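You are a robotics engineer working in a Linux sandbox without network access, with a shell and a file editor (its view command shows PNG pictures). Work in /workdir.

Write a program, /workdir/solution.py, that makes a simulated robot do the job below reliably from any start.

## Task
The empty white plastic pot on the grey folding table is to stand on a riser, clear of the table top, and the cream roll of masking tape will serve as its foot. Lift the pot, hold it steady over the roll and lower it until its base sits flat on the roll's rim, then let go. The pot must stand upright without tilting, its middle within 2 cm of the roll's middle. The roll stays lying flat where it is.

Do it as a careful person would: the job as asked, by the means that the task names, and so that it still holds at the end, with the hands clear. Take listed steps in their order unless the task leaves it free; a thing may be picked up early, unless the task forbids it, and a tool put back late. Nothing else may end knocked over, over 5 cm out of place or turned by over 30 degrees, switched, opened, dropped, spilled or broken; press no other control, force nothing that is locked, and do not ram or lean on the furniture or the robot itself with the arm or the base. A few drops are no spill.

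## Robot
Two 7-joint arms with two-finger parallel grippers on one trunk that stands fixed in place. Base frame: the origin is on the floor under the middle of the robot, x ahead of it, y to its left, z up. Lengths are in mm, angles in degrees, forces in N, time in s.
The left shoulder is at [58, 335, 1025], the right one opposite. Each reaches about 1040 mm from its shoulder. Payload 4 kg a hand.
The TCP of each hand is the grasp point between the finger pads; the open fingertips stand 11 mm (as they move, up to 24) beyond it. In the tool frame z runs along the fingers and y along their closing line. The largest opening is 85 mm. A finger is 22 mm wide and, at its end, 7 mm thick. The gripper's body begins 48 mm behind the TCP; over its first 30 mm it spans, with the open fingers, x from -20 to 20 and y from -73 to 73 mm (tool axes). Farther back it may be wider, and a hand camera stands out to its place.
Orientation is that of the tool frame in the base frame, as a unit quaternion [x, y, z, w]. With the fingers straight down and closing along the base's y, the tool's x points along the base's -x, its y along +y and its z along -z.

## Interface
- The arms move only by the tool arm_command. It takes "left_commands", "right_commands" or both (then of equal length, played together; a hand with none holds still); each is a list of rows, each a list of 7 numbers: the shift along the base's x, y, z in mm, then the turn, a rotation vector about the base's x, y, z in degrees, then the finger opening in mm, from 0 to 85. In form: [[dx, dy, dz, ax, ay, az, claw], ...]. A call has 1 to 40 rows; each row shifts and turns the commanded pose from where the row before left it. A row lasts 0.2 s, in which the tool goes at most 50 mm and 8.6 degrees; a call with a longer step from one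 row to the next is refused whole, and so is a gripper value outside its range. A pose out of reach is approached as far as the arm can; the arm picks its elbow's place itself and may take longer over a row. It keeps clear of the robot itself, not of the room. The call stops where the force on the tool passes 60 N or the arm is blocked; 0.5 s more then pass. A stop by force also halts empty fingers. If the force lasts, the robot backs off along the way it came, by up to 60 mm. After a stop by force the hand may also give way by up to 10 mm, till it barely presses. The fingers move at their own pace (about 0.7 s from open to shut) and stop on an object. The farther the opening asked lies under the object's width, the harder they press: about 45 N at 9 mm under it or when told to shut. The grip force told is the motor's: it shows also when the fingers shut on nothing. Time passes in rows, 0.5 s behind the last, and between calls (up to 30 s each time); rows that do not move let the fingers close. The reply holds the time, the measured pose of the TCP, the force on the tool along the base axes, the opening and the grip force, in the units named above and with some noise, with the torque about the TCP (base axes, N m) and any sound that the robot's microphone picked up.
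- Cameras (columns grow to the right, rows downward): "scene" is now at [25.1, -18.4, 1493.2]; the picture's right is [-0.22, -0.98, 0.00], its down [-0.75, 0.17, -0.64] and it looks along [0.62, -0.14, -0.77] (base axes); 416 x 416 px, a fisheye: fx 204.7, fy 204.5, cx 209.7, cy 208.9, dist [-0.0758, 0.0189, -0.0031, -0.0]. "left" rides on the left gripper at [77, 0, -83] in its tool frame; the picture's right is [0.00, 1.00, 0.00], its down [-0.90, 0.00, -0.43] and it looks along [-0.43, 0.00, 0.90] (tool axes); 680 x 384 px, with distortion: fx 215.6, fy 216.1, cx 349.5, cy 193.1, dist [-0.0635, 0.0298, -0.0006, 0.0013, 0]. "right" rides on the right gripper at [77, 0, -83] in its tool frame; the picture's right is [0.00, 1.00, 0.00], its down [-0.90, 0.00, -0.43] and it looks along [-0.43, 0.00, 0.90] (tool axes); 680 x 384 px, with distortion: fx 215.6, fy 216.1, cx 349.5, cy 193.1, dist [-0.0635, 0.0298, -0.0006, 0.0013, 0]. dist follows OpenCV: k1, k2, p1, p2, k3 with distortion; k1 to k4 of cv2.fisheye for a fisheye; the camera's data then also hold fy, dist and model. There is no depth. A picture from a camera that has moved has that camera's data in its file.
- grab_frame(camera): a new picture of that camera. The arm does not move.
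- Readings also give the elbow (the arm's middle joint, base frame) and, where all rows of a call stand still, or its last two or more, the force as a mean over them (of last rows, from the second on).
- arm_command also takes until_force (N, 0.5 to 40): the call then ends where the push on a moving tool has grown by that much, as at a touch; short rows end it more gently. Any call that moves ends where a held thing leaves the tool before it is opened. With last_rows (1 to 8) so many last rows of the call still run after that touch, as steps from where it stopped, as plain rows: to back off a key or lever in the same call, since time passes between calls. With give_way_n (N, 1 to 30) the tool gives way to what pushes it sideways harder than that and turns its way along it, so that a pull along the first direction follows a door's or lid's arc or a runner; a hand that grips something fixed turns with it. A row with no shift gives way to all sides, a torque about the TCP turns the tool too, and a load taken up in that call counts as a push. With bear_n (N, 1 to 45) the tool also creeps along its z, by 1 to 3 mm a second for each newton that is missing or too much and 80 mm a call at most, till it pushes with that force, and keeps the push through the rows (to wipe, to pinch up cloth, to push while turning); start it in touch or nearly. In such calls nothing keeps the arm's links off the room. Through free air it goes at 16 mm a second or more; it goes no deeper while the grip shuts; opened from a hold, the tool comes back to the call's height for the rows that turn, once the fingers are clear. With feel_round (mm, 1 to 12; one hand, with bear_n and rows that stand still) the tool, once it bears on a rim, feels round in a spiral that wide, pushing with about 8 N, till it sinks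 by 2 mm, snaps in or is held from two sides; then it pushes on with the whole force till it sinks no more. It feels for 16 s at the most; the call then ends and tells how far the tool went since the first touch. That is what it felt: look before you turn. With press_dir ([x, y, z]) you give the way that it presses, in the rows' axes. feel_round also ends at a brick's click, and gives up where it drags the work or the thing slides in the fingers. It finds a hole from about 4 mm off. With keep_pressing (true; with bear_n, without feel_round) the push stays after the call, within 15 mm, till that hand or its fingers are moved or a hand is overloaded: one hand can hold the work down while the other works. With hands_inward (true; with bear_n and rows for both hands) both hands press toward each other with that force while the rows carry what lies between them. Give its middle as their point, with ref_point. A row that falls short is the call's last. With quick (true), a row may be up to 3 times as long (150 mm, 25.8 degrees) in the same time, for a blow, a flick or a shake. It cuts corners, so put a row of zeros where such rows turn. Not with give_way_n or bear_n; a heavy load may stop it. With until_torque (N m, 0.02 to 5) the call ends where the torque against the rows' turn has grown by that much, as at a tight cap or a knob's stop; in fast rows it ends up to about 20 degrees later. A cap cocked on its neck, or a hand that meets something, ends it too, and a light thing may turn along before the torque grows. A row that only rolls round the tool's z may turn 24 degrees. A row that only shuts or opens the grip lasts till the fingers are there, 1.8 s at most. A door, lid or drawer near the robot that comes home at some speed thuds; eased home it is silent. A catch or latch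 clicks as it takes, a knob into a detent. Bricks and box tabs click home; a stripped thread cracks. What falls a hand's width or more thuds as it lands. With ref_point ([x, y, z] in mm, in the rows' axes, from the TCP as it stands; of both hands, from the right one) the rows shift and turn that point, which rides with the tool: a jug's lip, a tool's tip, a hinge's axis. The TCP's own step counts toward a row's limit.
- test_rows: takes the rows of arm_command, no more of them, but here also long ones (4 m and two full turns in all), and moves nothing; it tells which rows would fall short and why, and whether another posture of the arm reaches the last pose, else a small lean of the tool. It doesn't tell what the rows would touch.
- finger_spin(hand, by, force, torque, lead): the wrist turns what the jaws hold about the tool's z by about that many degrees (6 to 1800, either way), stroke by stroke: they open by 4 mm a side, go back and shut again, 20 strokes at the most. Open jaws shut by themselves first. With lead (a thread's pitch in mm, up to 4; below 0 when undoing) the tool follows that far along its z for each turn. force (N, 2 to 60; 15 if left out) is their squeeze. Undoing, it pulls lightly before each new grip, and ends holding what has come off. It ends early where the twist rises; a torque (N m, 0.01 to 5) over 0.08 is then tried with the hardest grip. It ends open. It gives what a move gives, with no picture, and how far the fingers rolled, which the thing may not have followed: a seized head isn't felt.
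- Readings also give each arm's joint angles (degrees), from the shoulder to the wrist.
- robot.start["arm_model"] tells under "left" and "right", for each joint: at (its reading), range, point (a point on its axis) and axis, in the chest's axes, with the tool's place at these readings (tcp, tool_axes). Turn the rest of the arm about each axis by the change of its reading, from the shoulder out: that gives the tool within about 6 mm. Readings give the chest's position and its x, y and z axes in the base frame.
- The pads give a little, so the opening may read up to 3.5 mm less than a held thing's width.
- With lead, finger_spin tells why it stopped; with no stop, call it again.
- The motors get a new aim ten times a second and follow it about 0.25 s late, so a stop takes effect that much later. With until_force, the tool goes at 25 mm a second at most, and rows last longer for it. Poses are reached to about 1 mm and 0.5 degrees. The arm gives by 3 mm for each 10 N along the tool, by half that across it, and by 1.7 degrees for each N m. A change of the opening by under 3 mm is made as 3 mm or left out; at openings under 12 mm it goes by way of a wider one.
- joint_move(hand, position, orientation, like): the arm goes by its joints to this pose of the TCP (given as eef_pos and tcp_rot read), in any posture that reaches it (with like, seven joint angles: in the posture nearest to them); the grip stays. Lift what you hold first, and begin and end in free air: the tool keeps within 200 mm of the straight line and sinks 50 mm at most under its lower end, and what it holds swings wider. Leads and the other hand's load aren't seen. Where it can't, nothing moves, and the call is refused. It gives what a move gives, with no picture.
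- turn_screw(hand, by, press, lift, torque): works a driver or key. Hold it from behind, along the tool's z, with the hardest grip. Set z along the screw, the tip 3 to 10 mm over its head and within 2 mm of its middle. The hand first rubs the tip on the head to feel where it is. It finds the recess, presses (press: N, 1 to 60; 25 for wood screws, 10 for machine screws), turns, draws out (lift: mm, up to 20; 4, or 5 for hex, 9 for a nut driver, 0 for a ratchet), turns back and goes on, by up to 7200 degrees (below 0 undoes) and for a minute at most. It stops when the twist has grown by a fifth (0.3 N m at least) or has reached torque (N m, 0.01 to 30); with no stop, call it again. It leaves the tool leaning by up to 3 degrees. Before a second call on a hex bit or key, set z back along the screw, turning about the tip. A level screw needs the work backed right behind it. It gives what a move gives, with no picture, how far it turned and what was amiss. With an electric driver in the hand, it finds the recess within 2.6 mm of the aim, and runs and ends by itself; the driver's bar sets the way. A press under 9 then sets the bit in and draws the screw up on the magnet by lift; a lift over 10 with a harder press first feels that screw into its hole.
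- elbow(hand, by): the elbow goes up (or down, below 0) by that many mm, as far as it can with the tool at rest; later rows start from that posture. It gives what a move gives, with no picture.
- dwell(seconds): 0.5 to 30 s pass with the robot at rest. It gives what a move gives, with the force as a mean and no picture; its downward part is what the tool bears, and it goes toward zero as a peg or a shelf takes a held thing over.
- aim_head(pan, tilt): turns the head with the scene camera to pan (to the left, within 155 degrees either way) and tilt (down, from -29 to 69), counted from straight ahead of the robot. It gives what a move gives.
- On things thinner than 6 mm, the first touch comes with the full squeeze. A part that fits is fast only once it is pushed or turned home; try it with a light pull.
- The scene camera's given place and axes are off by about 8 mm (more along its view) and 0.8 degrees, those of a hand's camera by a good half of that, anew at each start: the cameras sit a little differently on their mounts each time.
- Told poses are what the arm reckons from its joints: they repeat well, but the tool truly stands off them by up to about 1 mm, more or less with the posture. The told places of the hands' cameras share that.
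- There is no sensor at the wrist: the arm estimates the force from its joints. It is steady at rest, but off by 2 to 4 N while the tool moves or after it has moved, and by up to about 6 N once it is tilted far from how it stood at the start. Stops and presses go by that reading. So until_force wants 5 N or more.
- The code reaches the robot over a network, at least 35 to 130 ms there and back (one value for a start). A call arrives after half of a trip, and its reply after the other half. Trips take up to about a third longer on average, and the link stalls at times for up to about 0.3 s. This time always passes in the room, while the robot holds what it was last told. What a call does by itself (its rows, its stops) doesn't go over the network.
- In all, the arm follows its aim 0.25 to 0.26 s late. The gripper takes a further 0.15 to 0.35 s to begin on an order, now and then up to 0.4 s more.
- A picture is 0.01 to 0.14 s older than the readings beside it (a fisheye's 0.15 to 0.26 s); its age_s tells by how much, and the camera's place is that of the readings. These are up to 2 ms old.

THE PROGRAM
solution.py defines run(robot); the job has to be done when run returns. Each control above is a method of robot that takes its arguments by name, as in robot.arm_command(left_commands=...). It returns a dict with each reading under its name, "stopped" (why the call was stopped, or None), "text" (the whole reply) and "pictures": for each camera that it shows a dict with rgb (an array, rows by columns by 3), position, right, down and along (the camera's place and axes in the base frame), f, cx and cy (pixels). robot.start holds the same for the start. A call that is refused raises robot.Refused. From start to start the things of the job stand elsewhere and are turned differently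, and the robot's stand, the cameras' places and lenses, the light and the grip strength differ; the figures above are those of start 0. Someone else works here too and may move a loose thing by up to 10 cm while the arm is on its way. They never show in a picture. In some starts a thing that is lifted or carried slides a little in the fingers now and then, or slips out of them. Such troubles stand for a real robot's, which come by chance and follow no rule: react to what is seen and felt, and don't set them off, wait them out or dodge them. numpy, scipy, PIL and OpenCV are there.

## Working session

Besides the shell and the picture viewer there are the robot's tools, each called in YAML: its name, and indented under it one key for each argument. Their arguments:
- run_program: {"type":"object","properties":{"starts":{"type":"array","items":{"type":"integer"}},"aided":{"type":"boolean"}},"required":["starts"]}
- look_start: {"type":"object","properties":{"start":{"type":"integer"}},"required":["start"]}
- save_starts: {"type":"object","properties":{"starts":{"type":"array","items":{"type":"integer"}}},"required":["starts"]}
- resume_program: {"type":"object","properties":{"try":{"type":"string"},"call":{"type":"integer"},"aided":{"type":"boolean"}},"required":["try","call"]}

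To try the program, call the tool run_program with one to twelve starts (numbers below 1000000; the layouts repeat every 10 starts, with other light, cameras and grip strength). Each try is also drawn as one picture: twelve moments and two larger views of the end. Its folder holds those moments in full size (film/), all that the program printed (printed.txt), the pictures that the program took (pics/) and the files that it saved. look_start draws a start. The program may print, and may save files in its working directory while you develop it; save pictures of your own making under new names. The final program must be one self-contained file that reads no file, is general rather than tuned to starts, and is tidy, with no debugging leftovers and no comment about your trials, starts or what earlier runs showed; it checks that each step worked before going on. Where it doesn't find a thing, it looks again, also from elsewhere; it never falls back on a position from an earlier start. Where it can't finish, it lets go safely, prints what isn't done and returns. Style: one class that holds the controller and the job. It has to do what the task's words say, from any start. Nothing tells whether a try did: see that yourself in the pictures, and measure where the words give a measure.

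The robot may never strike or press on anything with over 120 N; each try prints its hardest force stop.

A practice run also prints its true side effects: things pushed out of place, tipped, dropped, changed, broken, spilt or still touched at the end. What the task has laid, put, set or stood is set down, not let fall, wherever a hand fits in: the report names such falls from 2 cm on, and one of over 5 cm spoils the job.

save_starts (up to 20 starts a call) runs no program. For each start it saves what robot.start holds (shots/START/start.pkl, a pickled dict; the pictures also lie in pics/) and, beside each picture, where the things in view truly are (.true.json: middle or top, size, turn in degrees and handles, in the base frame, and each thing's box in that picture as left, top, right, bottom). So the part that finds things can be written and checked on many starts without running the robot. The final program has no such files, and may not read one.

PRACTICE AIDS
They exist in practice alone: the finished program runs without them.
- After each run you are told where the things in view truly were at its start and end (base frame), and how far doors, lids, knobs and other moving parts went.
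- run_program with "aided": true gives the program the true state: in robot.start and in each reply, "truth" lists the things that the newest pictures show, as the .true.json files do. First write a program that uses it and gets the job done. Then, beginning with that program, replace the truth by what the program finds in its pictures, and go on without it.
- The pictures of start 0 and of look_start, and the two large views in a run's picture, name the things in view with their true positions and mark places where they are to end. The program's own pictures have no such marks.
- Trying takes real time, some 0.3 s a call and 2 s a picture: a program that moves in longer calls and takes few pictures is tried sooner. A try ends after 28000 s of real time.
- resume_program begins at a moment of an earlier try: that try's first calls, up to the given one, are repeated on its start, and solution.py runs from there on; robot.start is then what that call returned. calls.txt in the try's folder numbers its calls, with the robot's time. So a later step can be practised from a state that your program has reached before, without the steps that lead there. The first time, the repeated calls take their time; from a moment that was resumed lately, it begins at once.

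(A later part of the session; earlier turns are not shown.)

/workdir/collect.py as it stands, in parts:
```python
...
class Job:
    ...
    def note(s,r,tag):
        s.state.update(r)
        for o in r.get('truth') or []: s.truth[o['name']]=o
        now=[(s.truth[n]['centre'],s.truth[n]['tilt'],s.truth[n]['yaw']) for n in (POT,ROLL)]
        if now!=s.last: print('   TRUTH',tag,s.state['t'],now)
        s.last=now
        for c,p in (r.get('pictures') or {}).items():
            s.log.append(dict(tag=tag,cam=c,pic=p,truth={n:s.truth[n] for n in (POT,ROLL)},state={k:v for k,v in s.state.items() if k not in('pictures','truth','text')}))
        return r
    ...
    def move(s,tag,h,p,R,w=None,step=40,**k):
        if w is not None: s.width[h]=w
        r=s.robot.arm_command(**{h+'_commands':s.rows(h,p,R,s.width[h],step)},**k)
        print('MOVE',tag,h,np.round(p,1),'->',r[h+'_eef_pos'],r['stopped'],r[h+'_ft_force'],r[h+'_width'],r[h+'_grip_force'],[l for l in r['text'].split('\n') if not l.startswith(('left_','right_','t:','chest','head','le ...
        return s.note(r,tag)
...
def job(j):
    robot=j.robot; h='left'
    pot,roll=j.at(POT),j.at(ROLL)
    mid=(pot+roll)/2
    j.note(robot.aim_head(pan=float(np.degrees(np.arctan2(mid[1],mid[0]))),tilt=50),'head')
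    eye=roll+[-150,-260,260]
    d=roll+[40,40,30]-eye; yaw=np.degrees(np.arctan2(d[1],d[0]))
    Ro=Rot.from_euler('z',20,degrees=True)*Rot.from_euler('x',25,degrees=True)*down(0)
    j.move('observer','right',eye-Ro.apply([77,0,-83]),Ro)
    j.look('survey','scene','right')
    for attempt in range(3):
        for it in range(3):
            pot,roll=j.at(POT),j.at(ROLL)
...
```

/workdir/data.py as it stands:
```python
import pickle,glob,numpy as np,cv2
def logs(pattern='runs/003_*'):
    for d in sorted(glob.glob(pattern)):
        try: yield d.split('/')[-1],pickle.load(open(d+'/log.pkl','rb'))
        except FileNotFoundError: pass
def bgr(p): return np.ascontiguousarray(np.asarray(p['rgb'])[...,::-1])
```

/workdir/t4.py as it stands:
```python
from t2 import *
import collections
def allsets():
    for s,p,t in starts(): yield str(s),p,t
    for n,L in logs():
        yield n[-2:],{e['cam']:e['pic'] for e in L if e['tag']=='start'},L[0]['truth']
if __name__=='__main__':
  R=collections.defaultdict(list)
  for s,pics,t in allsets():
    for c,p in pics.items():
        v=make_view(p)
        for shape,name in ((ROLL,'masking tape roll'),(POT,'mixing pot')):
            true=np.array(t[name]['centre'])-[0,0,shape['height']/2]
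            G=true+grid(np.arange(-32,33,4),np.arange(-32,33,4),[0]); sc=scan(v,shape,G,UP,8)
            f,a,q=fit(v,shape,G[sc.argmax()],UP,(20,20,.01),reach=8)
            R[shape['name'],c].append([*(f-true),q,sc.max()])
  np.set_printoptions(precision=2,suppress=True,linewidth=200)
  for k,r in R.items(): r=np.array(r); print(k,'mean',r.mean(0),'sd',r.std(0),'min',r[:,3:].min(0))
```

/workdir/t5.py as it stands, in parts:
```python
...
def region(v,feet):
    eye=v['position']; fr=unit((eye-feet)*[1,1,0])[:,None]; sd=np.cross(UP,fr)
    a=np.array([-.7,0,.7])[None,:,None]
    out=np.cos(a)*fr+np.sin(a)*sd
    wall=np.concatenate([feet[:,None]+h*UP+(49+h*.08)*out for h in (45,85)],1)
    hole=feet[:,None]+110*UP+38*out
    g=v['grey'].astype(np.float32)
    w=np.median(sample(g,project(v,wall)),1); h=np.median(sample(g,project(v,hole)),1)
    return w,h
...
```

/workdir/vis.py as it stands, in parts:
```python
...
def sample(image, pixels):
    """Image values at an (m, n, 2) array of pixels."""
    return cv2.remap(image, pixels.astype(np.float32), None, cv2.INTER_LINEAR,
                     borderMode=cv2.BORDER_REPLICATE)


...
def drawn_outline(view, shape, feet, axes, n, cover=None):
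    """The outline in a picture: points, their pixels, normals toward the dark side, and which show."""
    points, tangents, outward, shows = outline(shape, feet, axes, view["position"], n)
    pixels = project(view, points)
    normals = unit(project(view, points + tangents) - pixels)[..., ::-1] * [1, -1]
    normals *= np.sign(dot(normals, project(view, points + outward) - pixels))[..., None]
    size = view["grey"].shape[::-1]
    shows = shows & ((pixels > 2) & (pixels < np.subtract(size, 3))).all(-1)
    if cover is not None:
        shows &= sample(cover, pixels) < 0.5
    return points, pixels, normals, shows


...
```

```bash
cd /workdir; cat > solution.py <<'E'
"""Stand the white pot on the roll of masking tape.

Both things are found by matching their outlines to the edges in the pictures.
The pot is wider than the jaws, so one hand pinches its wall at the rim. That
hand's camera measures the held pot and the roll under it in the same picture,
so the error of the camera's mount drops out of their alignment.

Lengths are in mm, angles in degrees unless said otherwise. The pose of a thing
is the middle of its underside (its foot) and the unit vector along its axis.
"""
import itertools

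import cv2
import numpy as np
from scipy.spatial.transform import Rotation

UP = np.array([0.0, 0.0, 1.0])
TOOL_X, TOOL_Y, TOOL_Z = np.eye(3)
FINGERS_DOWN = Rotation.from_quat([0, 1, 0, 0])
HAND_CAMERA = np.array([77.0, 0.0, -83.0])
CLEAR_SIGHT = np.array([-0.2, 0.0, 0.98])  # a hand camera's ray well clear of the fingers
OTHER = {"left": "right", "right": "left"}

# Hollow bodies of revolution: height, outer radii at foot and top, radius of the mouth.
POT = dict(name="pot", height=110.0, foot=49.0, top=57.7, mouth=56.0)
ROLL = dict(name="roll", height=48.0, foot=57.0, top=57.0, mouth=40.0)
TAPER = (POT["top"] - POT["foot"]) / POT["height"]

WORK_MIDDLE, WORK_RADIUS = np.array([600.0, 0.0, 0.0]), 620
TABLE_HEIGHTS = np.arange(560, 940, 15)
MAY_MOVE = 150  # how far round its last place a thing is looked for first

OPENING = 44  # of the jaws astride the pot's wall
WALL_WIDTHS = (1.0, 8.0)  # what the jaws read with the wall between them
GRIP_DEPTH = 22  # of the TCP under the rim
HOVER, NEAR = 110, 62  # the two looks before the grip, back from it along the fingers
CARRY_GAP = 30  # between the carried pot and the roll's top
AIM, ACCEPT = 3, 10  # offset of the pot from the roll: aimed for, and accepted at the end
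ATTEMPTS = 6


# ------------------------------------------------------------------ geometry

def unit(v):
    return v / (np.linalg.norm(v, axis=-1, keepdims=True) + 1e-12)


def dot(a, b):
    return (a * b).sum(-1)


def apart(a, b):
    """Horizontal distance."""
    return np.linalg.norm((a - b)[..., :2], axis=-1)


def tilt(axis):
    return np.degrees(np.arccos(np.clip(axis[2], -1, 1)))


def turn(axis, degrees):
    return Rotation.from_rotvec(unit(axis) * np.radians(degrees))


def swing(a, b):
    """The smallest rotation that takes direction a to direction b."""
    return turn(np.cross(a, b), np.degrees(np.arccos(np.clip(unit(a) @ unit(b), -1, 1))))


def grid(middle, radius, step, rises=(0,)):
    """Points of a horizontal disc round the middle, at each rise above it."""
    ticks = np.arange(-(radius // step), radius // step + 1) * step
    offsets = np.stack(np.meshgrid(ticks, ticks, rises), -1).reshape(-1, 3)
    return middle + offsets[np.hypot(offsets[:, 0], offsets[:, 1]) <= radius]


def lowest_point(foot, axis):
    """Height of the pot's lowest point."""
    lean = np.hypot(axis[0], axis[1])
    return foot[2] + min(-POT["foot"] * lean, POT["height"] * axis[2] - POT["top"] * lean)


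# -------------------------------------------------------------------- vision

def project(view, points):
    """Pixels of points in the base frame; points out of the lens's field land far outside."""
    d = points - view["position"]
    x, y, z = d @ view["right"], d @ view["down"], d @ view["along"]
    k = view["dist"]
    if view["model"] == "fisheye":
        r = np.hypot(x, y) + 1e-9
        t = np.arctan2(r, z)
        q = t * t
        s = t * (1 + q * (k[0] + q * (k[1] + q * (k[2] + q * k[3])))) / r
        a, b, ahead = x * s, y * s, z > 0.3 * r
    else:
        ahead = z > 0.4 * np.hypot(x, y)
        x, y = (np.where(ahead, c, 0) / np.maximum(z, 1e-6) for c in (x, y))
        q = x * x + y * y
        s = 1 + q * (k[0] + q * (k[1] + q * k[4]))
        a = x * s + 2 * k[2] * x * y + k[3] * (q + 2 * x * x)
        b = y * s + 2 * k[3] * x * y + k[2] * (q + 2 * y * y)
    pixels = np.stack([view["cx"] + view["f"] * a, view["cy"] + view["fy"] * b], -1)
    return np.where(ahead[..., None], pixels, -1e3)


def sample(image, pixels):
    """Image values at an (m, n, 2) array of pixels."""
    return cv2.remap(image, pixels.astype(np.float32), None, cv2.INTER_LINEAR,
                     borderMode=cv2.BORDER_REPLICATE)


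def make_view(picture):
    """A picture freed of brightness and colour cast, with a map for each thing in which it is bright."""
    rgb = cv2.GaussianBlur(np.asarray(picture["rgb"], np.float32), (0, 0), 0.8)
    grey = rgb.mean(2)
    lit = rgb[(grey > 30) & (grey < 235)]
    if len(lit):
        rgb = rgb / np.median(lit / lit.mean(1, keepdims=True), 0) / np.median(lit.mean(1))
    grey = rgb.mean(2)
    red, green, blue = rgb.transpose(2, 0, 1)
    yellow = np.maximum(np.minimum(red, green) - blue - np.abs(red - green), -0.03)
    maps = dict(grey=grey, cream=yellow / (grey + 0.15), pot=1.6 * np.log(grey + 0.8),
                roll=3 * yellow / (grey + 1) + 0.3 * np.minimum(grey, 0.8))
    return dict(picture, **{name: m.astype(np.float32) for name, m in maps.items()})


def outline(shape, feet, axes, eye, n):
    """The edges of a thing at each of several poses, as seen from the eye, n points to a circle.

    Returns points, tangents, directions from the bright side of the edge to
    the dark one, and which points the thing does not hide itself.
    """
    feet, axes = feet[:, None], axes[:, None]
    rise = dot(eye - feet, axes)
    level = eye - feet - rise[..., None] * axes
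    front = unit(level)
    side = np.cross(axes, front)
    slope = (shape["top"] - shape["foot"]) / shape["height"]
    horizon = np.arccos(np.clip((shape["foot"] + slope * rise) / (dot(level, front) + 1e-9), -1, 1))

    def radial(angle):
        return np.cos(angle)[..., None] * front + np.sin(angle)[..., None] * side

    angles = ((np.arange(n) + 0.5) / n * 2 - 1)[None] * np.pi
    out = radial(angles)
    around = np.cross(axes, out)
    facing = np.abs(angles) < horizon
    from_above = np.broadcast_to(rise > shape["height"], facing.shape)
    top = feet + shape["height"] * axes
    parts = [(feet + shape["foot"] * out, around, out - axes, facing ^ (rise < 0))]
    if shape is POT:
        inner = (facing & from_above)[..., None]
        parts.append((top + np.where(inner, shape["mouth"], shape["top"]) * out, around,
                      axes + np.where(inner, -out, out), facing | from_above))
    else:
        parts.append((top + shape["top"] * out, around, out, ~facing))
        parts.append((top + shape["mouth"] * out, around, -out, from_above))
    steps = max(1, round(n * shape["height"] / 550))
    heights = ((np.arange(steps) + 0.5) / steps * shape["height"])[None, :, None]
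    for sign in (-1, 1):
        out = radial(sign * horizon)
        line = feet + heights * axes + (shape["foot"] + slope * heights) * out
        parts.append((line, np.broadcast_to(axes + slope * out, line.shape),
                      np.broadcast_to(out, line.shape), np.broadcast_to(horizon > 0.3, line.shape[:2])))
    return [np.concatenate(part, 1) for part in zip(*parts)]


def drawn_outline(view, shape, feet, axes, n):
    """The outline in a picture: points, their pixels, normals toward the dark side, and which show."""
    points, tangents, outward, shows = outline(shape, feet, axes, view["position"], n)
    pixels = project(view, points)
    normals = unit(project(view, points + tangents) - pixels)[..., ::-1] * [1, -1]
    normals *= np.sign(dot(normals, project(view, points + outward) - pixels))[..., None]
    size = view["grey"].shape[::-1]
    shows = shows & ((pixels > 2) & (pixels < np.subtract(size, 3))).all(-1)
    if "cover" in view:
        shows &= sample(view["cover"], pixels) < 0.5
    return points, pixels, normals, shows


def behind_pot(view, foot, axis):
    """The view without the part that the pot takes up."""
    pixels = project(view, outline(POT, foot[None], axis[None], view["position"], 36)[0][0])
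    pixels = pixels[pixels[:, 0] > -999]
    cover = np.zeros(view["grey"].shape, np.float32)
    if len(pixels):
        cv2.fillConvexPoly(cover, cv2.convexHull(pixels.round().astype(np.int32)), 1.0)
    return dict(view, cover=cv2.dilate(cover, np.ones((5, 5))))


def scan(view, shape, feet, axes, step):
    """How well the picture's edges run along the outline (up to 1), for many poses a step apart."""
    distance = np.median(np.linalg.norm(feet - view["position"], axis=1))
    blur = np.clip(0.45 * step * view["f"] / distance, 0.5, 4)
    smooth = cv2.GaussianBlur(view[shape["name"]], (0, 0), blur)
    slopes = (np.dstack(np.gradient(smooth)[::-1]) * np.hypot(blur, 1.2)).astype(np.float32)
    n, fewest = (48, 18) if "cover" in view else (24, 24)
    scores = []
    for i in range(0, len(feet), 3000):
        _, pixels, normals, shows = drawn_outline(view, shape, feet[i:i + 3000], axes[i:i + 3000], n)
        slope = sample(slopes, pixels)
        fall, power = -dot(slope, normals), dot(slope, slope)
        match = (np.maximum(fall, 0) ** 2 - 0.5 * (power - fall ** 2)) / (power + 0.04 ** 2)
        scores.append((match * shows).sum(1) / np.maximum(shows.sum(1), fewest))
    return np.concatenate(scores)


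def fit(view, shape, foot, axis, reach, give):
    """Pull a pose onto the edges within reach of its outline.

    give tells how far it may be off: sideways, in height and in tilt.
    Returns foot, axis and the share of the outline that lies on an edge.
    """
    image = view[shape["name"]]
    start, turned = foot, np.zeros(3)
    stiffness = np.array([give[0], give[0], give[1], *[np.radians(give[2])] * 3]) ** -2.0
    scale = view["f"] / np.linalg.norm(foot + shape["height"] * axis - view["position"])
    for span in np.geomspace(np.clip(reach * scale, 2.5, 20), 2.0, 8):
        points, pixels, normals, shows = (a[0] for a in drawn_outline(view, shape, foot[None], axis[None], 72))
        if shows.sum() < 15:
            return foot, axis, 0.0
        points, pixels, normals = points[shows], pixels[shows], normals[shows]
        offsets = np.arange(-span - 1, span + 1.01, 0.25)
        lines = pixels[:, None] + offsets[:, None] * normals[:, None]
        along = normals[:, None, ::-1] * [1, -1]
        profiles = sum(sample(image, lines + s * along) for s in (-1.5, 0, 1.5)) / 3
        falls, offsets = profiles[:, :-8] - profiles[:, 8:], offsets[4:-4]
        best = np.argmax(falls * np.exp(-0.5 * (offsets / span) ** 2), 1)
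        strength, miss = falls[np.arange(len(best)), best], offsets[best]
        weight = np.clip(strength / 0.1, 0, 1) / (1 + (2 * miss / span) ** 2)
        motions = [*np.eye(3), *(np.cross(e, points - foot) for e in np.eye(3))]
        jacobian = np.array([dot(project(view, points + 1e-3 * m) - pixels, normals) * 1e3 for m in motions])
        change = np.linalg.solve((jacobian * weight) @ jacobian.T + np.diag(stiffness),
                                 (jacobian * weight) @ miss - stiffness * np.r_[foot - start, turned])
        foot, turned = foot + change[:3], turned + change[3:]
        axis = Rotation.from_rotvec(change[3:]).apply(axis)
    behind_finger = sample(view["grey"], lines).max(1) < 0.3
    on_edge = (strength > 0.04) & (np.abs(miss) < 1.3)
    return foot, axis, on_edge.sum() / max((on_edge | ~behind_finger).sum(), 0.6 * len(miss), 24)


def peaks(view, shape, feet, axes, step, count=3):
    """The best few distinct poses of a scan, each as foot, axis and score."""
    axes = np.broadcast_to(axes, feet.shape)
    scores = scan(view, shape, feet, axes, step)
    tops = feet + shape["height"] * axes
    for _ in range(count):
        i = scores.argmax()
        if scores[i] > 0:
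            yield feet[i], axes[i], scores[i]
        same = np.maximum(np.linalg.norm(feet - feet[i], axis=1), np.linalg.norm(tops - tops[i], axis=1))
        scores = np.where(same < 2.5 * step, 0, scores)


def locate(view, shape, feet, axes, step, give, least):
    """The pose, near one of those given, whose outline lies best on edges; None under the least share."""
    fits = [(fit(view, shape, foot, axis, step, give), score)
            for foot, axis, score in peaks(view, shape, feet, axes, step)]
    fits = [(share + score, (foot, axis)) for (foot, axis, share), score in fits if share >= least]
    return max(fits, key=lambda f: f[0])[1] if fits else None


def roll_anywhere(views):
    """The roll's foot, at any height that a table may have; None if no view shows it."""
    places = grid(WORK_MIDDLE, WORK_RADIUS, 8, TABLE_HEIGHTS)
    angles = np.arange(6) * np.pi / 3
    ring = (ROLL["top"] + ROLL["mouth"]) / 2 * np.c_[np.cos(angles), np.sin(angles), 0 * angles]
    found = []
    for view in views:
        feet, misses = places, np.zeros(len(places))
        for point in ring + ROLL["height"] * UP:
            pixels = project(view, feet + point).round().astype(int)
            columns, rows = np.clip(pixels, 0, np.subtract(view["cream"].shape[::-1], 1)).T
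            misses += (view["cream"][rows, columns] < 0.12) | (pixels != np.c_[columns, rows]).any(1)
            feet, misses = feet[misses <= 1], misses[misses <= 1]
        for foot, _, score in peaks(view, ROLL, feet, UP, 8, 1) if len(feet) else ():
            foot, _, share = fit(view, ROLL, foot, UP, 8, (20, 20, 0.01))
            if score > 0.6 and share > 0.8:
                found.append((score, foot))
    if not found:
        return None
    best = max(found, key=lambda f: f[0])[1]
    return np.mean([foot for _, foot in found if np.linalg.norm(foot - best) < 70], 0)


def roll_near(view, roll, pot, radius=MAY_MOVE):
    """The roll's foot near an earlier one, from what the pot leaves in sight of it; or None."""
    pose = locate(behind_pot(view, *pot), ROLL, grid(roll, radius, 5), UP, 5, (10, 0.1, 0.01), 0.8)
    return None if pose is None else pose[0]


def standing_poses(middle, radius, step, roll):
    """Poses of the pot upright round a place: on the table, or on the roll."""
    feet = grid(np.r_[middle[:2], roll[2]], radius, step)
    feet = feet[(apart(feet, roll) > 80) | (apart(feet, roll) < 60)]
    feet[apart(feet, roll) < 60, 2] += ROLL["height"]
    return feet, UP


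def fallen_poses(middle, radius, step, roll):
    """Poses of the pot round a place: on its side, or propped up on something."""
    places = grid(np.r_[middle[:2], roll[2]], radius, step)
    feet, axes = [], []
    for lean, heading in itertools.product((20, 35, 60, 85.5), range(0, 360, 15)):
        axis = (turn(UP, heading) * turn(TOOL_Y, lean)).apply(UP)
        feet.append(places - axis * [55, 55, 0] - lowest_point(0 * UP, axis) * UP)
        axes.append(np.broadcast_to(axis, places.shape))
    return np.concatenate(feet), np.concatenate(axes)


def pot_among(views, feet, axes, step):
    """The pose, of those given, that the views agree on best, as score and pose; or None."""
    def agreement(pose):
        around = grid(pose[0], 28, 4)
        return [max(peaks(view, POT, around, pose[1], 8, 1), key=lambda p: p[2], default=(*pose, 0.0))
                for view in views]

    candidates = [agreement(peak[:2]) for view in views for peak in peaks(view, POT, feet, axes, step)]
    sightings = max(candidates, key=lambda c: sum(score for _, _, score in c), default=[])
    total = sum(score for _, _, score in sightings)
    for view, (foot, axis, score) in sorted(zip(views, sightings), key=lambda s: -s[1][2] * s[0]["grey"].size):
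        foot, axis, share = fit(view, POT, foot, axis, 8, (20, 1, 0.01 if tilt(axis) < 1 else 5))
        if score > 0.3 and share > 0.65:
            return total, (foot, axis)
    return None


def pot_near(view, foot, axis, radius, step=5):
    """The resting pot's pose near an earlier one, from close by; or None."""
    return locate(view, POT, grid(foot, radius, step, (-8, 0, 8)), axis, step, (15, 15, 5), 0.65)


def pot_in_hand(view, foot, axis, position, rotation):
    """The held pot's pose, which may have slid or swung in the fingers since; or None."""
    feet, axes = [], []
    for degrees in range(-20, 21, 4):
        swung = turn(rotation.apply(TOOL_Y), degrees)
        feet.append(grid(position + swung.apply(foot - position), 12, 4, np.arange(-32, 13, 4)))
        axes.append(np.broadcast_to(swung.apply(axis), feet[-1].shape))
    return locate(view, POT, np.concatenate(feet), np.concatenate(axes), 4, (10, 10, 5), 0.55)


# ----------------------------------------------------------------------- job

class PotOnRoll:
    """Controller and job. A step that fails raises RuntimeError, and the job starts over from a new look."""

    def __init__(self, robot):
        self.robot = robot
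        self.readings = dict(robot.start)
        self.opening = {hand: 85.0 for hand in OTHER}
        self.hand = None  # the one that handles the pot
        self.roll = None  # its foot, which also gives the table's height
        self.pot = None  # foot and axis, where last seen
        self.hold = None  # foot and axis in the tool frame, while the pot is held
        self.taken_from = None

    def run(self):
        for _ in range(ATTEMPTS):
            try:
                self.survey()
                self.take_pot()
                self.bring_over_roll()
                self.set_down(self.roll[2] + ROLL["height"])
                self.let_go()
                self.check_result()
                return
            except (RuntimeError, self.robot.Refused) as trouble:
                print(f"Setback: {trouble}.")
                self.free_hand()
        print("Not done: the pot could not be stood on the roll, or not be seen to stand there.")

    # ---- arms

    def call(self, control, **arguments):
        reply = getattr(self.robot, control)(**arguments)
        self.readings.update(reply)
        return reply

    def pose(self, hand):
        return np.array(self.readings[f"{hand}_eef_pos"]), Rotation.from_quat(self.readings[f"{hand}_tcp_rot"])

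    def shoulder(self, hand):
        point = self.robot.start["arm_model"][hand]["point"][1]
        return np.array(self.readings["chest position"]) + point @ np.array(self.readings["chest axes"])

    def slack(self, hand, position, rotation):
        """How much farther the arm could stretch at this pose of its tool."""
        model = self.robot.start["arm_model"][hand]
        shoulder, elbow, wrist = np.array(model["point"])[[1, 3, 5]]
        reach = np.linalg.norm(elbow - shoulder) + np.linalg.norm(wrist - elbow)
        wrist_there = position - np.linalg.norm(model["tcp"] - wrist) * rotation.apply(TOOL_Z)
        return reach - np.linalg.norm(wrist_there - self.shoulder(hand))

    @staticmethod
    def between(start, end):
        """Shift and turn from one tool pose to another."""
        return np.r_[end[0] - start[0], (end[1] * start[1].inv()).as_rotvec(degrees=True)]

    def reaches(self, hand, *path):
        rows = [[*self.between(a, b).tolist(), self.opening[hand]] for a, b in zip([self.pose(hand), *path], path)]
        try:
            return "every row is in reach" in self.robot.test_rows(**{f"{hand}_commands": rows})["text"]
        except self.robot.Refused:
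            return False

    def move(self, hand, position, rotation, step=30, **options):
        """Go straight toward a pose by at most step a row; tell whether the tool got there."""
        change = self.between(self.pose(hand), (position, rotation))
        count = np.ceil(max(np.linalg.norm(change[:3]) / step, np.linalg.norm(change[3:]) / min(step / 4, 8), 1))
        rows = [[*(change / count).tolist(), self.opening[hand]]] * int(count)
        for i in range(0, len(rows), 40):
            if self.call("arm_command", **{f"{hand}_commands": rows[i:i + 40]}, **options)["stopped"]:
                break
        miss = self.between(self.pose(hand), (position, rotation))
        return np.linalg.norm(miss[:3]) < 5 and np.linalg.norm(miss[3:]) < 3

    def set_jaws(self, opening):
        self.opening[self.hand] = opening
        self.call("arm_command", **{f"{self.hand}_commands": [[0, 0, 0, 0, 0, 0, opening]]})

    def wall_in_jaws(self):
        return WALL_WIDTHS[0] < self.readings[f"{self.hand}_width"] < WALL_WIDTHS[1]

    # ---- looking

    def look(self, camera):
        return make_view(self.robot.grab_frame(camera=camera)["pictures"][camera])

    def face(self, target):
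        way = target - self.robot.start["pictures"]["scene"]["position"]
        pan, down = np.degrees([np.arctan2(way[1], way[0]), np.arctan2(-way[2], np.hypot(way[0], way[1]))])
        self.call("aim_head", pan=float(pan), tilt=float(np.clip(down, 0, 68)))

    def watch(self, hand, target, ahead=330, outward=90):
        """Take a hand to a post before its own shoulder, out of the other's way, its camera on the target."""
        shoulder = self.shoulder(hand)
        eye = shoulder + [ahead, outward * np.sign(shoulder[1]), 70]
        rotation = swing(FINGERS_DOWN.apply(CLEAR_SIGHT), target - eye) * FINGERS_DOWN
        self.opening[hand] = 85.0
        self.move(hand, eye - rotation.apply(HAND_CAMERA), rotation)

    def survey(self):
        """Find roll and pot with all cameras, from one set of viewpoints after another."""
        for viewpoint in (None, (330, 90, 0), (440, -90, 0), (440, 0, 250), (440, 0, -250)):
            if viewpoint:
                ahead, outward, aside = viewpoint
                target = WORK_MIDDLE + TABLE_HEIGHTS.mean() * UP if self.roll is None else self.roll
                target = target + [0, aside, 0]
                self.face(target)
                for hand in OTHER:
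                    self.watch(hand, target, ahead, outward)
            views = [self.look(camera) for camera in ("scene", *OTHER)]
            if self.roll is None:
                self.roll = roll_anywhere(views)
            if self.roll is not None and self.spot_pot(views):
                self.face(self.roll)
                return
        raise RuntimeError(f"the {'roll' if self.roll is None else 'pot'} is not in sight")

    def spot_pot(self, views):
        """Look for the pot: standing anywhere, and once it has been handled also fallen nearby."""
        if self.taken_from is None:
            feet, axes = standing_poses(WORK_MIDDLE, WORK_RADIUS, 8, self.roll)
            found = [pot_among(views, feet[feet[:, 2] == self.roll[2]], axes, 8)]
        else:
            found = [pot_among(views, *standing_poses(self.pot[0], 2 * MAY_MOVE, 8, self.roll), 8),
                     pot_among(views, *fallen_poses(self.pot[0], 2 * MAY_MOVE, 12, self.roll), 12)]
        found = [f for f in found if f]
        if found:
            self.pot = max(found, key=lambda f: f[0])[1]
        return bool(found)

    def see_resting_pot(self, radius):
        """Measure the pot from close by; return how far it is from where it was thought to be."""
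        pose = pot_near(self.look(self.hand), *self.pot, radius)
        if pose is None:
            raise RuntimeError("the pot is not where it was seen")
        shift = np.linalg.norm((pose[0] - self.pot[0]) + (pose[1] - self.pot[1]) * POT["height"])
        self.pot = pose[0], UP if tilt(pose[1]) < 6 else pose[1]
        above_table = lowest_point(*self.pot) - self.roll[2]
        self.roll[2] += above_table - ROLL["height"] * (above_table > ROLL["height"] * 0.6)
        return shift

    def see_held_pot(self):
        """Measure how the pot sits in the fingers; return the view."""
        if not self.wall_in_jaws():
            raise RuntimeError("the pot is not in the fingers")
        view = self.look(self.hand)
        position, rotation = self.pose(self.hand)
        pose = pot_in_hand(view, *self.held_pose(), position, rotation)
        if pose is None:
            raise RuntimeError("the held pot cannot be made out")
        self.pot = pose
        self.hold = self.in_tool(position, rotation)
        return view

    # ---- planning

    def in_tool(self, position, rotation):
        """The pot's pose in the frame of a tool at this pose."""
        return rotation.inv().apply(self.pot[0] - position), rotation.inv().apply(self.pot[1])

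    def held_pose(self):
        position, rotation = self.pose(self.hand)
        return position + rotation.apply(self.hold[0]), rotation.apply(self.hold[1])

    def over_roll(self):
        return self.roll + (ROLL["height"] + CARRY_GAP) * UP

    def lifted(self, position, rotation):
        """The tool straight above a grip, high enough to carry the pot upright."""
        foot, axis = self.pot
        height = self.over_roll()[2] + (position - foot) @ axis + 15 * np.hypot(axis[0], axis[1])
        return np.r_[position[:2], max(height, position[2] + CARRY_GAP)], rotation

    def placings(self, hand, hold, rotation, foot):
        """Tool poses that hold the pot upright with its foot there, each with its cost, easiest first."""
        upright = swing(rotation.apply(hold[1]), UP) * rotation
        poses = []
        for degrees in range(-160, 161, 20):
            turned = turn(UP, degrees) * upright
            pose = foot - turned.apply(hold[0]), turned
            slack = self.slack(hand, *pose)
            poses.append((abs(degrees) / 2 + max(0, 40 - slack) + 1000 * (slack < 0), pose))
        return sorted(poses, key=lambda p: p[0])

    def grips(self, hand):
        """Pinches of the pot's wall at the rim, each with its cost, easiest first.

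        The jaws close square to the tapered wall, so the pot hangs as it stood.
        The fingers lean within the wall only for reach, or to enter a fallen pot.
        """
        foot, axis = self.pot
        first = swing(UP, axis).apply(TOOL_X)
        present = self.pose(hand)[1]
        grips = []
        for degrees, side, lean in itertools.product(range(0, 360, 10), (1, -1), (0, 15, 30, 40, 50)):
            out = turn(axis, degrees).apply(first)
            into, closing = -unit(axis + TAPER * out), side * unit(out - TAPER * axis)
            square = Rotation.from_matrix(np.c_[np.cross(closing, into), closing, into])
            rotation = square * turn(TOOL_Y, lean)
            depth = GRIP_DEPTH * np.cos(np.radians(lean)) - 7 * np.sin(np.radians(lean))
            position = foot + POT["height"] * axis + (POT["top"] + POT["mouth"]) / 2 * out + depth * into
            fingers = rotation.apply(TOOL_Z)
            if fingers[2] > -0.55 or position[2] < self.roll[2] + 45:
                continue
            slack = self.slack(hand, position - HOVER * fingers, rotation)
            if slack > 0:
                travel = np.degrees((rotation * present.inv()).magnitude())
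                grips.append((2 * lean + tilt(-fingers) + travel / 4 + max(0, 60 - slack), (position, rotation)))
        grips = sorted(grips, key=lambda g: g[0])[:40]
        costs = [cost + self.placings(hand, self.in_tool(*grip), grip[1], self.over_roll())[0][0]
                 for cost, grip in grips]
        return sorted(zip(costs, (grip for _, grip in grips)), key=lambda g: g[0])

    def choose_grip(self):
        """Pick the hand and the grip with which the whole job is in reach; send the other hand aside."""
        options = {hand: self.grips(hand) for hand in OTHER}
        hands = sorted((hand for hand in OTHER if options[hand]),
                       key=lambda hand: options[hand][0][0] - 60 * (hand == self.hand))
        for hand in hands:
            if hand != self.hand:
                self.watch(OTHER[hand], self.roll)
                self.hand = hand
            for _, grip in options[hand]:
                lifted = self.lifted(*grip)
                placed = self.placings(hand, self.in_tool(*grip), grip[1], self.over_roll())[0][1]
                if self.reaches(hand, self.backed(grip, HOVER), grip, lifted, placed):
                    return grip
        raise RuntimeError("no hand can take the pot to the roll")

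    @staticmethod
    def backed(pose, distance):
        return pose[0] - distance * pose[1].apply(TOOL_Z), pose[1]

    # ---- steps

    def take_pot(self):
        """Come down on the pot's wall, following the pot if it is moved; pinch it and lift."""
        grip, planned_at = self.choose_grip(), self.pot[0]
        distance = HOVER
        for _ in range(12):
            self.opening[self.hand] = OPENING
            if not self.move(self.hand, *self.backed(grip, distance)):
                raise RuntimeError("the hand did not get to the pot")
            before, axis_before = self.pot
            shift = self.see_resting_pot(MAY_MOVE)
            tipped = swing(axis_before, self.pot[1])
            grip = self.pot[0] + tipped.apply(grip[0] - before), tipped * grip[1]
            if shift < 4 and distance == NEAR:
                break
            if apart(self.pot[0], planned_at) > 40:
                self.move(self.hand, *self.backed(self.pose(self.hand), HOVER - distance))
                grip, planned_at = self.choose_grip(), self.pot[0]
            distance = NEAR if shift < 25 else HOVER
        else:
            raise RuntimeError("the pot does not stay in one place")

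        if not self.move(self.hand, *grip, step=5, until_force=8):
            raise RuntimeError("the fingers met something on their way round the wall")
        self.hold = self.in_tool(*self.pose(self.hand))
        self.taken_from = self.pot[0] + POT["height"] / 2 * self.pot[1] * [1, 1, 0]
        self.set_jaws(0.0)
        if not self.wall_in_jaws():
            raise RuntimeError("the fingers missed the wall")
        self.carry(*self.lifted(*self.pose(self.hand)))

    def carry(self, position, rotation):
        arrived = self.move(self.hand, position, rotation, step=16)
        self.pot = self.held_pose()
        if not self.wall_in_jaws():
            raise RuntimeError("the pot has slipped out of the fingers")
        if not arrived:
            raise RuntimeError("the hand was stopped while it carried the pot")

    def carry_to(self, foot):
        """Carry the pot upright to where its foot is there; first raise it if it hangs too low."""
        position, rotation = self.pose(self.hand)
        axis = self.held_pose()[1]
        if tilt(axis) > 10:
            self.carry(position, swing(axis, UP) * rotation)
        position, rotation = self.pose(self.hand)
        too_low = foot[2] - lowest_point(*self.held_pose())
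        if too_low > 12:
            self.carry(position + too_low * UP, rotation)
        for _, pose in self.placings(self.hand, self.hold, rotation, foot)[:8]:
            if self.reaches(self.hand, pose):
                return self.carry(*pose)
        raise RuntimeError("this grip does not reach the place")

    def bring_over_roll(self):
        """Hold the pot upright over the roll, and correct it till one picture shows both in line."""
        for _ in range(8):
            view = self.see_held_pot()
            roll = roll_near(view, self.roll, self.pot)
            goal = None
            if roll is not None:
                self.roll[:2] = roll[:2]
                if apart(self.pot[0], roll) < AIM and tilt(self.pot[1]) < 2:
                    return
            elif apart(self.pot[0], self.roll) < 40:
                goal = self.search_roll()
            self.carry_to(self.over_roll() if goal is None else goal)
        raise RuntimeError("the pot could not be lined up with the roll")

    def search_roll(self):
        """Look for the roll from elsewhere; if that shows no new place, return one that uncovers the old."""
        for camera in (OTHER[self.hand], "scene"):
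            roll = roll_near(self.look(camera), self.roll, self.pot, 2 * MAY_MOVE)
            if roll is not None and apart(roll, self.roll) > 25:
                self.roll[:2] = roll[:2]
                return None
        toward_camera = unit(self.pose(self.hand)[1].apply(TOOL_X) * [1, 1, 0])
        return self.over_roll() - 80 * toward_camera + 20 * UP

    def set_down(self, surface):
        """Lower the pot till it touches, and see that it does so at the surface's height."""
        for _ in range(4):
            position, rotation = self.pose(self.hand)
            gap = lowest_point(*self.held_pose()) - surface
            self.move(self.hand, position - (gap + 10) * UP, rotation, step=3, until_force=5)
            self.see_held_pot()
            gap = lowest_point(*self.pot) - surface
            if abs(gap) < 5:
                return
            if gap < 0:
                break
        raise RuntimeError("the pot did not come to rest at the height expected")

    def let_go(self):
        """Open the jaws and draw the fingers out along the wall."""
        self.set_jaws(OPENING)
        self.hold = None
        if self.readings[f"{self.hand}_width"] < OPENING / 2:
            self.set_jaws(OPENING)
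        position, rotation = self.pose(self.hand)
        self.move(self.hand, *self.backed((position, rotation), HOVER), step=15)

    def check_result(self):
        """From clear above, see that the pot stands flat on the roll and in its middle."""
        position, rotation = self.pose(self.hand)
        toward_camera = unit(rotation.apply(TOOL_X) * [1, 1, 0])
        for camera, aside in ((self.hand, 30), (self.hand, 70), (OTHER[self.hand], 70)):
            self.move(self.hand, position + aside * toward_camera + 20 * UP, rotation)
            view = self.look(camera)
            pot = pot_near(view, self.pot[0], UP, 40)
            roll = None if pot is None else roll_near(view, pot[0] - ROLL["height"] * UP, pot, 50)
            if roll is None:
                continue
            offset, lean, rise = apart(pot[0], roll), tilt(pot[1]), pot[0][2] - self.roll[2]
            if offset < ACCEPT and lean < 4 and abs(rise - ROLL["height"]) < 15:
                print(f"Done: the pot stands on the roll, {offset:.1f} mm off its middle, tilted {lean:.1f} degrees.")
                return
        raise RuntimeError("the pot is not seen to stand flat in the roll's middle")

    def free_hand(self):
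        """After a setback: put a held pot back where it was taken from, and clear the hand."""
        if self.hand is None:
            return
        if self.hold is not None and self.wall_in_jaws():
            try:
                self.carry_to(np.r_[self.taken_from[:2], self.over_roll()[2]])
            except (RuntimeError, self.robot.Refused) as trouble:
                print(f"Setback: {trouble}.")
            position, rotation = self.pose(self.hand)
            gap = lowest_point(*self.held_pose()) - self.roll[2]
            self.move(self.hand, position - (gap + 10) * UP, rotation, step=3, until_force=8)
            self.pot = self.held_pose()
        if self.hold is not None or self.pose(self.hand)[0][2] < self.pot[0][2] + POT["height"] + 40:
            self.let_go()


def run(robot):
    PotOnRoll(robot).run()
E
cat > t6.py <<'E'
from t4 import allsets
from data import *; from solution import *
import time
for s,pics,t in allsets():
    t0=time.time()
    views=[make_view(pics[c]) for c in ('scene','left','right')]
    roll=roll_anywhere(views); t1=time.time()
    feet,axes=standing_poses(WORK_MIDDLE,WORK_RADIUS,8,roll)
    r=pot_among(views,feet[feet[:,2]==roll[2]],axes,8)
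    tp=np.array(t['mixing pot']['centre'])-[0,0,55]
    f2=feet[(feet[:,2]==roll[2])&(apart(feet,tp)>90)]
    r2=pot_among(views,f2,axes,8)
    print(s,(roll-t['masking tape roll']['centre']+[0,0,24]).round(),r and (round(r[0],2),(r[1][0]-tp).round()),'| false',r2 and (round(r2[0],2),r2[1][0].round()),f'{t1-t0:.1f} {time.time()-t1:.1f}')
E
python3 t6.py | sed 's/np.float64//g; s/array//g'
```

```text
0 [  8.   4. -18.] ((1.35), ([  7.,   1., -17.])) | false ((0.85), ([ 710., -344.,  717.])) 0.4 1.7
1 [1. 1. 2.] ((1.48), ([ 6., -6.,  4.])) | false None 0.4 1.8
2 [ 3.  7. -1.] ((1.67), ([-2., -0.,  1.])) | false ((0.9), ([ 711., -283.,  734.])) 0.4 1.8
3 [5. 3. 5.] ((1.71), ([ 4., -4.,  6.])) | false None 0.4 1.8
4 [ 1. -4. -6.] ((1.64), ([ 1., -8., -7.])) | false None 0.4 1.8
5 [ 1. -3. -2.] ((1.58), ([ 6., -1., -2.])) | false ((0.84), ([ 716., -375.,  733.])) 0.4 1.7
6 [10.  7. -3.] ((1.48), ([ 8., -2., -2.])) | false None 0.4 1.8
7 [7. 0. 1.] ((1.26), ([ 0., -5.,  2.])) | false None 0.4 1.8
8 [ 9. -1. -6.] ((1.42), ([ 6., -4., -4.])) | false ((0.94), ([ 769., -332.,  729.])) 0.4 1.8
9 [11.  1. -2.] ((1.23), ([-0., -2., -1.])) | false ((0.84), ([1176.,   49.,  733.])) 0.4 1.8
10 [ 3.  2. -7.] ((1.97), ([ 0., -2., -8.])) | false ((0.88), ([ 742., -361.,  728.])) 0.4 1.7
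11 [ 13.   2. -10.] ((1.54), ([10., -3., -8.])) | false None 0.4 1.9
12 [ 14.   1. -13.] ((1.69), ([  9.,  -8., -11.])) | false ((0.91), ([ 670., -280.,  722.])) 0.4 1.8
13 [ 2. -3.  3.] ((1.69), ([-5., -3.,  5.])) | false ((0.76), ([1143.,   87.,  738.])) 0.4 1.8
14 [ 4. -4. -1.] ((1.6), ([ 3., -6.,  2.])) | false ((0.73), ([1118.,  227.,  734.])) 0.4 1.9
15 [ 5.  3. -9.] ((1.49), ([ 0., -1., -6.])) | false None 0.4 1.8
16 [-3. -4. -6.] ((1.53), ([-6., -0., -6.])) | false ((0.81), ([ 627., -347.,  729.])) 0.4 1.9
17 [ 6.  2. -3.] ((1.03), ([-7.,  2., -4.])) | false None 0.4 1.8
18 [-5.  6. -5.] ((1.71), ([ 3., 12., -2.])) | false None 0.4 1.8
19 [ 11.   2. -16.] ((1.36), ([ 13.,  -4., -14.])) | false ((0.96), ([ 789., -418.,  719.])) 0.4 1.8
21 [10. -3. -2.] ((1.56), ([ 3., -2.,  0.])) | false None 0.4 1.7
22 [ 1. -2. -2.] ((1.6), ([ 6., -0.,  2.])) | false None 0.4 1.8
23 [10.  2. -8.] ((1.42), ([ 8., -1., -5.])) | false None 0.4 1.7
24 [ 3. -4. -2.] ((1.55), ([-8.,  1., -2.])) | false ((0.69), ([205., 107., 733.])) 0.4 1.8
25 [ 1. -2. -7.] ((1.48), ([ 1., -3., -5.])) | false None 0.4 1.8
26 [ 4.  0. -8.] ((1.49), ([ 8., -5., -5.])) | false ((0.82), ([1123.,  212.,  727.])) 0.4 1.7
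27 [ 4.  6. -4.] ((2.11), ([ 5., -3., -2.])) | false None 0.4 1.8
28 [ 6.  5. -1.] ((1.37), ([ 4.,  2., -2.])) | false None 0.4 1.7
29 [7. 6. 2.] ((1.61), ([-2.,  0.,  2.])) | false None 0.4 1.7
30 [3. 5. 0.] ((1.74), ([ 3., -7.,  3.])) | false ((0.93), ([ 216., -117.,  736.])) 0.4 1.8
31 [-4.  4. -3.] ((2.09), ([-1., -1.,  1.])) | false None 0.4 1.8
32 [ -2.   4. -10.] ((1.62), ([-2., -3., -8.])) | false None 0.4 1.8
```

```bash
cd /workdir; cat > t7.py <<'E'
from data import *; from solution import *
import time
rng=np.random.default_rng(0)
def F(x): return 'None' if x is None else ','.join(f'{a:.0f}' for a in x)
for n,L in logs():
    line=n[-2:]; off=None; t0=time.time()
    for e in L:
        tag,cam=e['tag'],e['cam']
        if tag not in ('near','lift','over','down','end'): continue
        if cam!='left' and tag not in('over','end'): continue
        v=make_view(e['pic']); tp=np.array(e['truth']['mixing pot']['centre'])-[0,0,55]; tr=np.array(e['truth']['masking tape roll']['centre'])-[0,0,24]
        if tag=='near':
            p=pot_near(v,tp+rng.uniform(-70,70,3)*[1,1,.1],UP,MAY_MOVE); off=p[0]-tp; line+=f' |near {F(off)} t{tilt(p[1]):.1f}'; continue
        if cam!='left':
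            r=roll_near(v,tr+off*UP+rng.uniform(-70,70,3)*[1,1,0],p,300); line+=f' {cam[0]}:{F(None if r is None else (r-tr)[:2])}'; continue
        pos=np.array(e['state']['left_eef_pos']); R=Rotation.from_quat(e['state']['left_tcp_rot'])
        p=pot_near(v,tp+off,UP,40) if tag=='end' else pot_in_hand(v,tp+off+rng.uniform(-7,7,3),UP,pos,R)
        if p is None: line+=f' |{tag} NONE'; continue
        r=roll_near(v,tr+off+rng.uniform(-70,70,3)*[1,1,0],p)
        line+=f' |{tag} {F(p[0]-tp-off)} t{tilt(p[1]):.1f} R {F(None if r is None else (r-tr-off)[:2])}'
    print(line,f'{time.time()-t0:.1f}s')
E
python3 t7.py
```

```text
21 |near 2,1,3 t0.7 |lift 1,0,-2 t0.5 R None |over 1,-0,-2 t0.9 R 2,1 r:2,-7 s:11,-11 |down 1,-0,-3 t0.8 R 2,1 |end -0,0,-1 t0.8 R 2,1 r:2,-2 s:9,-11 3.3s
22 |near -2,2,6 t0.7 |lift 1,-1,-1 t1.4 R 2,1 |over 2,-1,-0 t1.5 R 2,1 r:-1,-2 s:-8,-1 |down 1,-0,-1 t1.4 R 2,1 |end 1,-1,1 t1.0 R 3,1 r:1,6 s:-10,-2 3.1s
23 |near 19,7,-0 t1.2 |near -3,4,-1 t1.2 |lift 1,-1,-1 t0.7 R 1,1 |over 1,-0,0 t0.6 R 1,0 r:3,7 s:7,-2 |down 1,-0,-1 t0.3 R 2,1 |end -0,-0,1 t1.1 R 2,1 r:3,8 s:7,-1 3.3s
24 |near -4,-3,-2 t1.4 |lift 2,0,-1 t0.7 R 2,0 |over 2,-0,-0 t1.3 R 2,0 r:-0,5 s:15,-15 |down 2,-0,-1 t1.2 R 2,0 |end 0,-1,0 t1.5 R 1,-1 r:-2,6 s:16,-17 2.9s
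25 |near 1,-1,-2 t1.2 |lift 3,0,-1 t0.5 R 1,2 |over 1,-1,-1 t0.8 R 1,1 r:2,-4 s:-9,-5 |down 2,-1,-1 t0.8 R 1,0 |end -1,1,0 t1.3 R 1,1 r:2,-3 s:-9,-5 3.0sTraceback (most recent call last):
  File "/workdir/t7.py", line 13, in <module>
    p=pot_near(v,tp+rng.uniform(-70,70,3)*[1,1,.1],UP,MAY_MOVE); off=p[0]-tp; line+=f' |near {F(off)} t{tilt(p[1]):.1f}'; continue
                                                                     ~^^^
TypeError: 'NoneType' object is not subscriptable
```

```bash
cd /workdir; cat > t8.py <<'E'
from data import *; from solution import *
import collections
rng=np.random.default_rng(0)
for n,L in logs():
    line=n[-2:]
    for e in L:
        if e['tag'] not in('near','hover'): continue
        v=make_view(e['pic']); tp=np.array(e['truth']['mixing pot']['centre'])-[0,0,55]
        out=[]
        for k in range(4):
            c=tp+rng.uniform(-70,70,3)*[1,1,.1]
            pk=list(peaks(v,POT,grid(c,MAY_MOVE,5,(-8,0,8)),UP,5))
            sh=[fit(v,POT,f,a,5,(15,15,5))[2] for f,a,s in pk]
            out.append((max(sh),pk[0][2],np.linalg.norm(pk[0][0]-tp)))
        o=min(out); line+=f' |{e["tag"][0]} {o[0]:.2f} {o[1]:.2f} {o[2]:.0f}'
    print(line)
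E
python3 t8.py
```

```text
21 |h 0.98 0.74 7 |n 0.95 0.56 11
22 |h 0.99 0.73 5 |n 0.97 0.66 8
23 |h 0.97 0.67 5 |n 0.97 0.56 21 |h 0.99 0.65 5 |h 0.97 0.60 6 |n 0.97 0.57 7
24 |h 0.98 0.59 5 |n 0.96 0.68 2
25 |h 0.98 0.60 9 |n 0.96 0.59 4
26 |h 0.98 0.76 4 |n 0.91 0.35 10 |h 0.99 0.57 3 |h 0.98 0.60 6 |n 0.96 0.53 3
27 |h 0.99 0.69 6 |n 0.97 0.75 5
28 |h 0.98 0.68 4 |n 0.97 0.62 21 |h 0.98 0.63 3 |h 0.97 0.76 3 |n 0.97 0.65 5
29 |h 0.98 0.64 5 |n 0.94 0.67 5 |h 0.98 0.63 7 |h 0.98 0.65 1 |n 0.99 0.61 3
30 |h 0.97 0.57 8 |n 0.96 0.52 8 |h 0.99 0.58 10 |n 0.98 0.56 8
31 |h 0.98 0.79 6 |n 0.99 0.64 4
32 |h 0.98 0.73 4 |n 0.99 0.65 5
```

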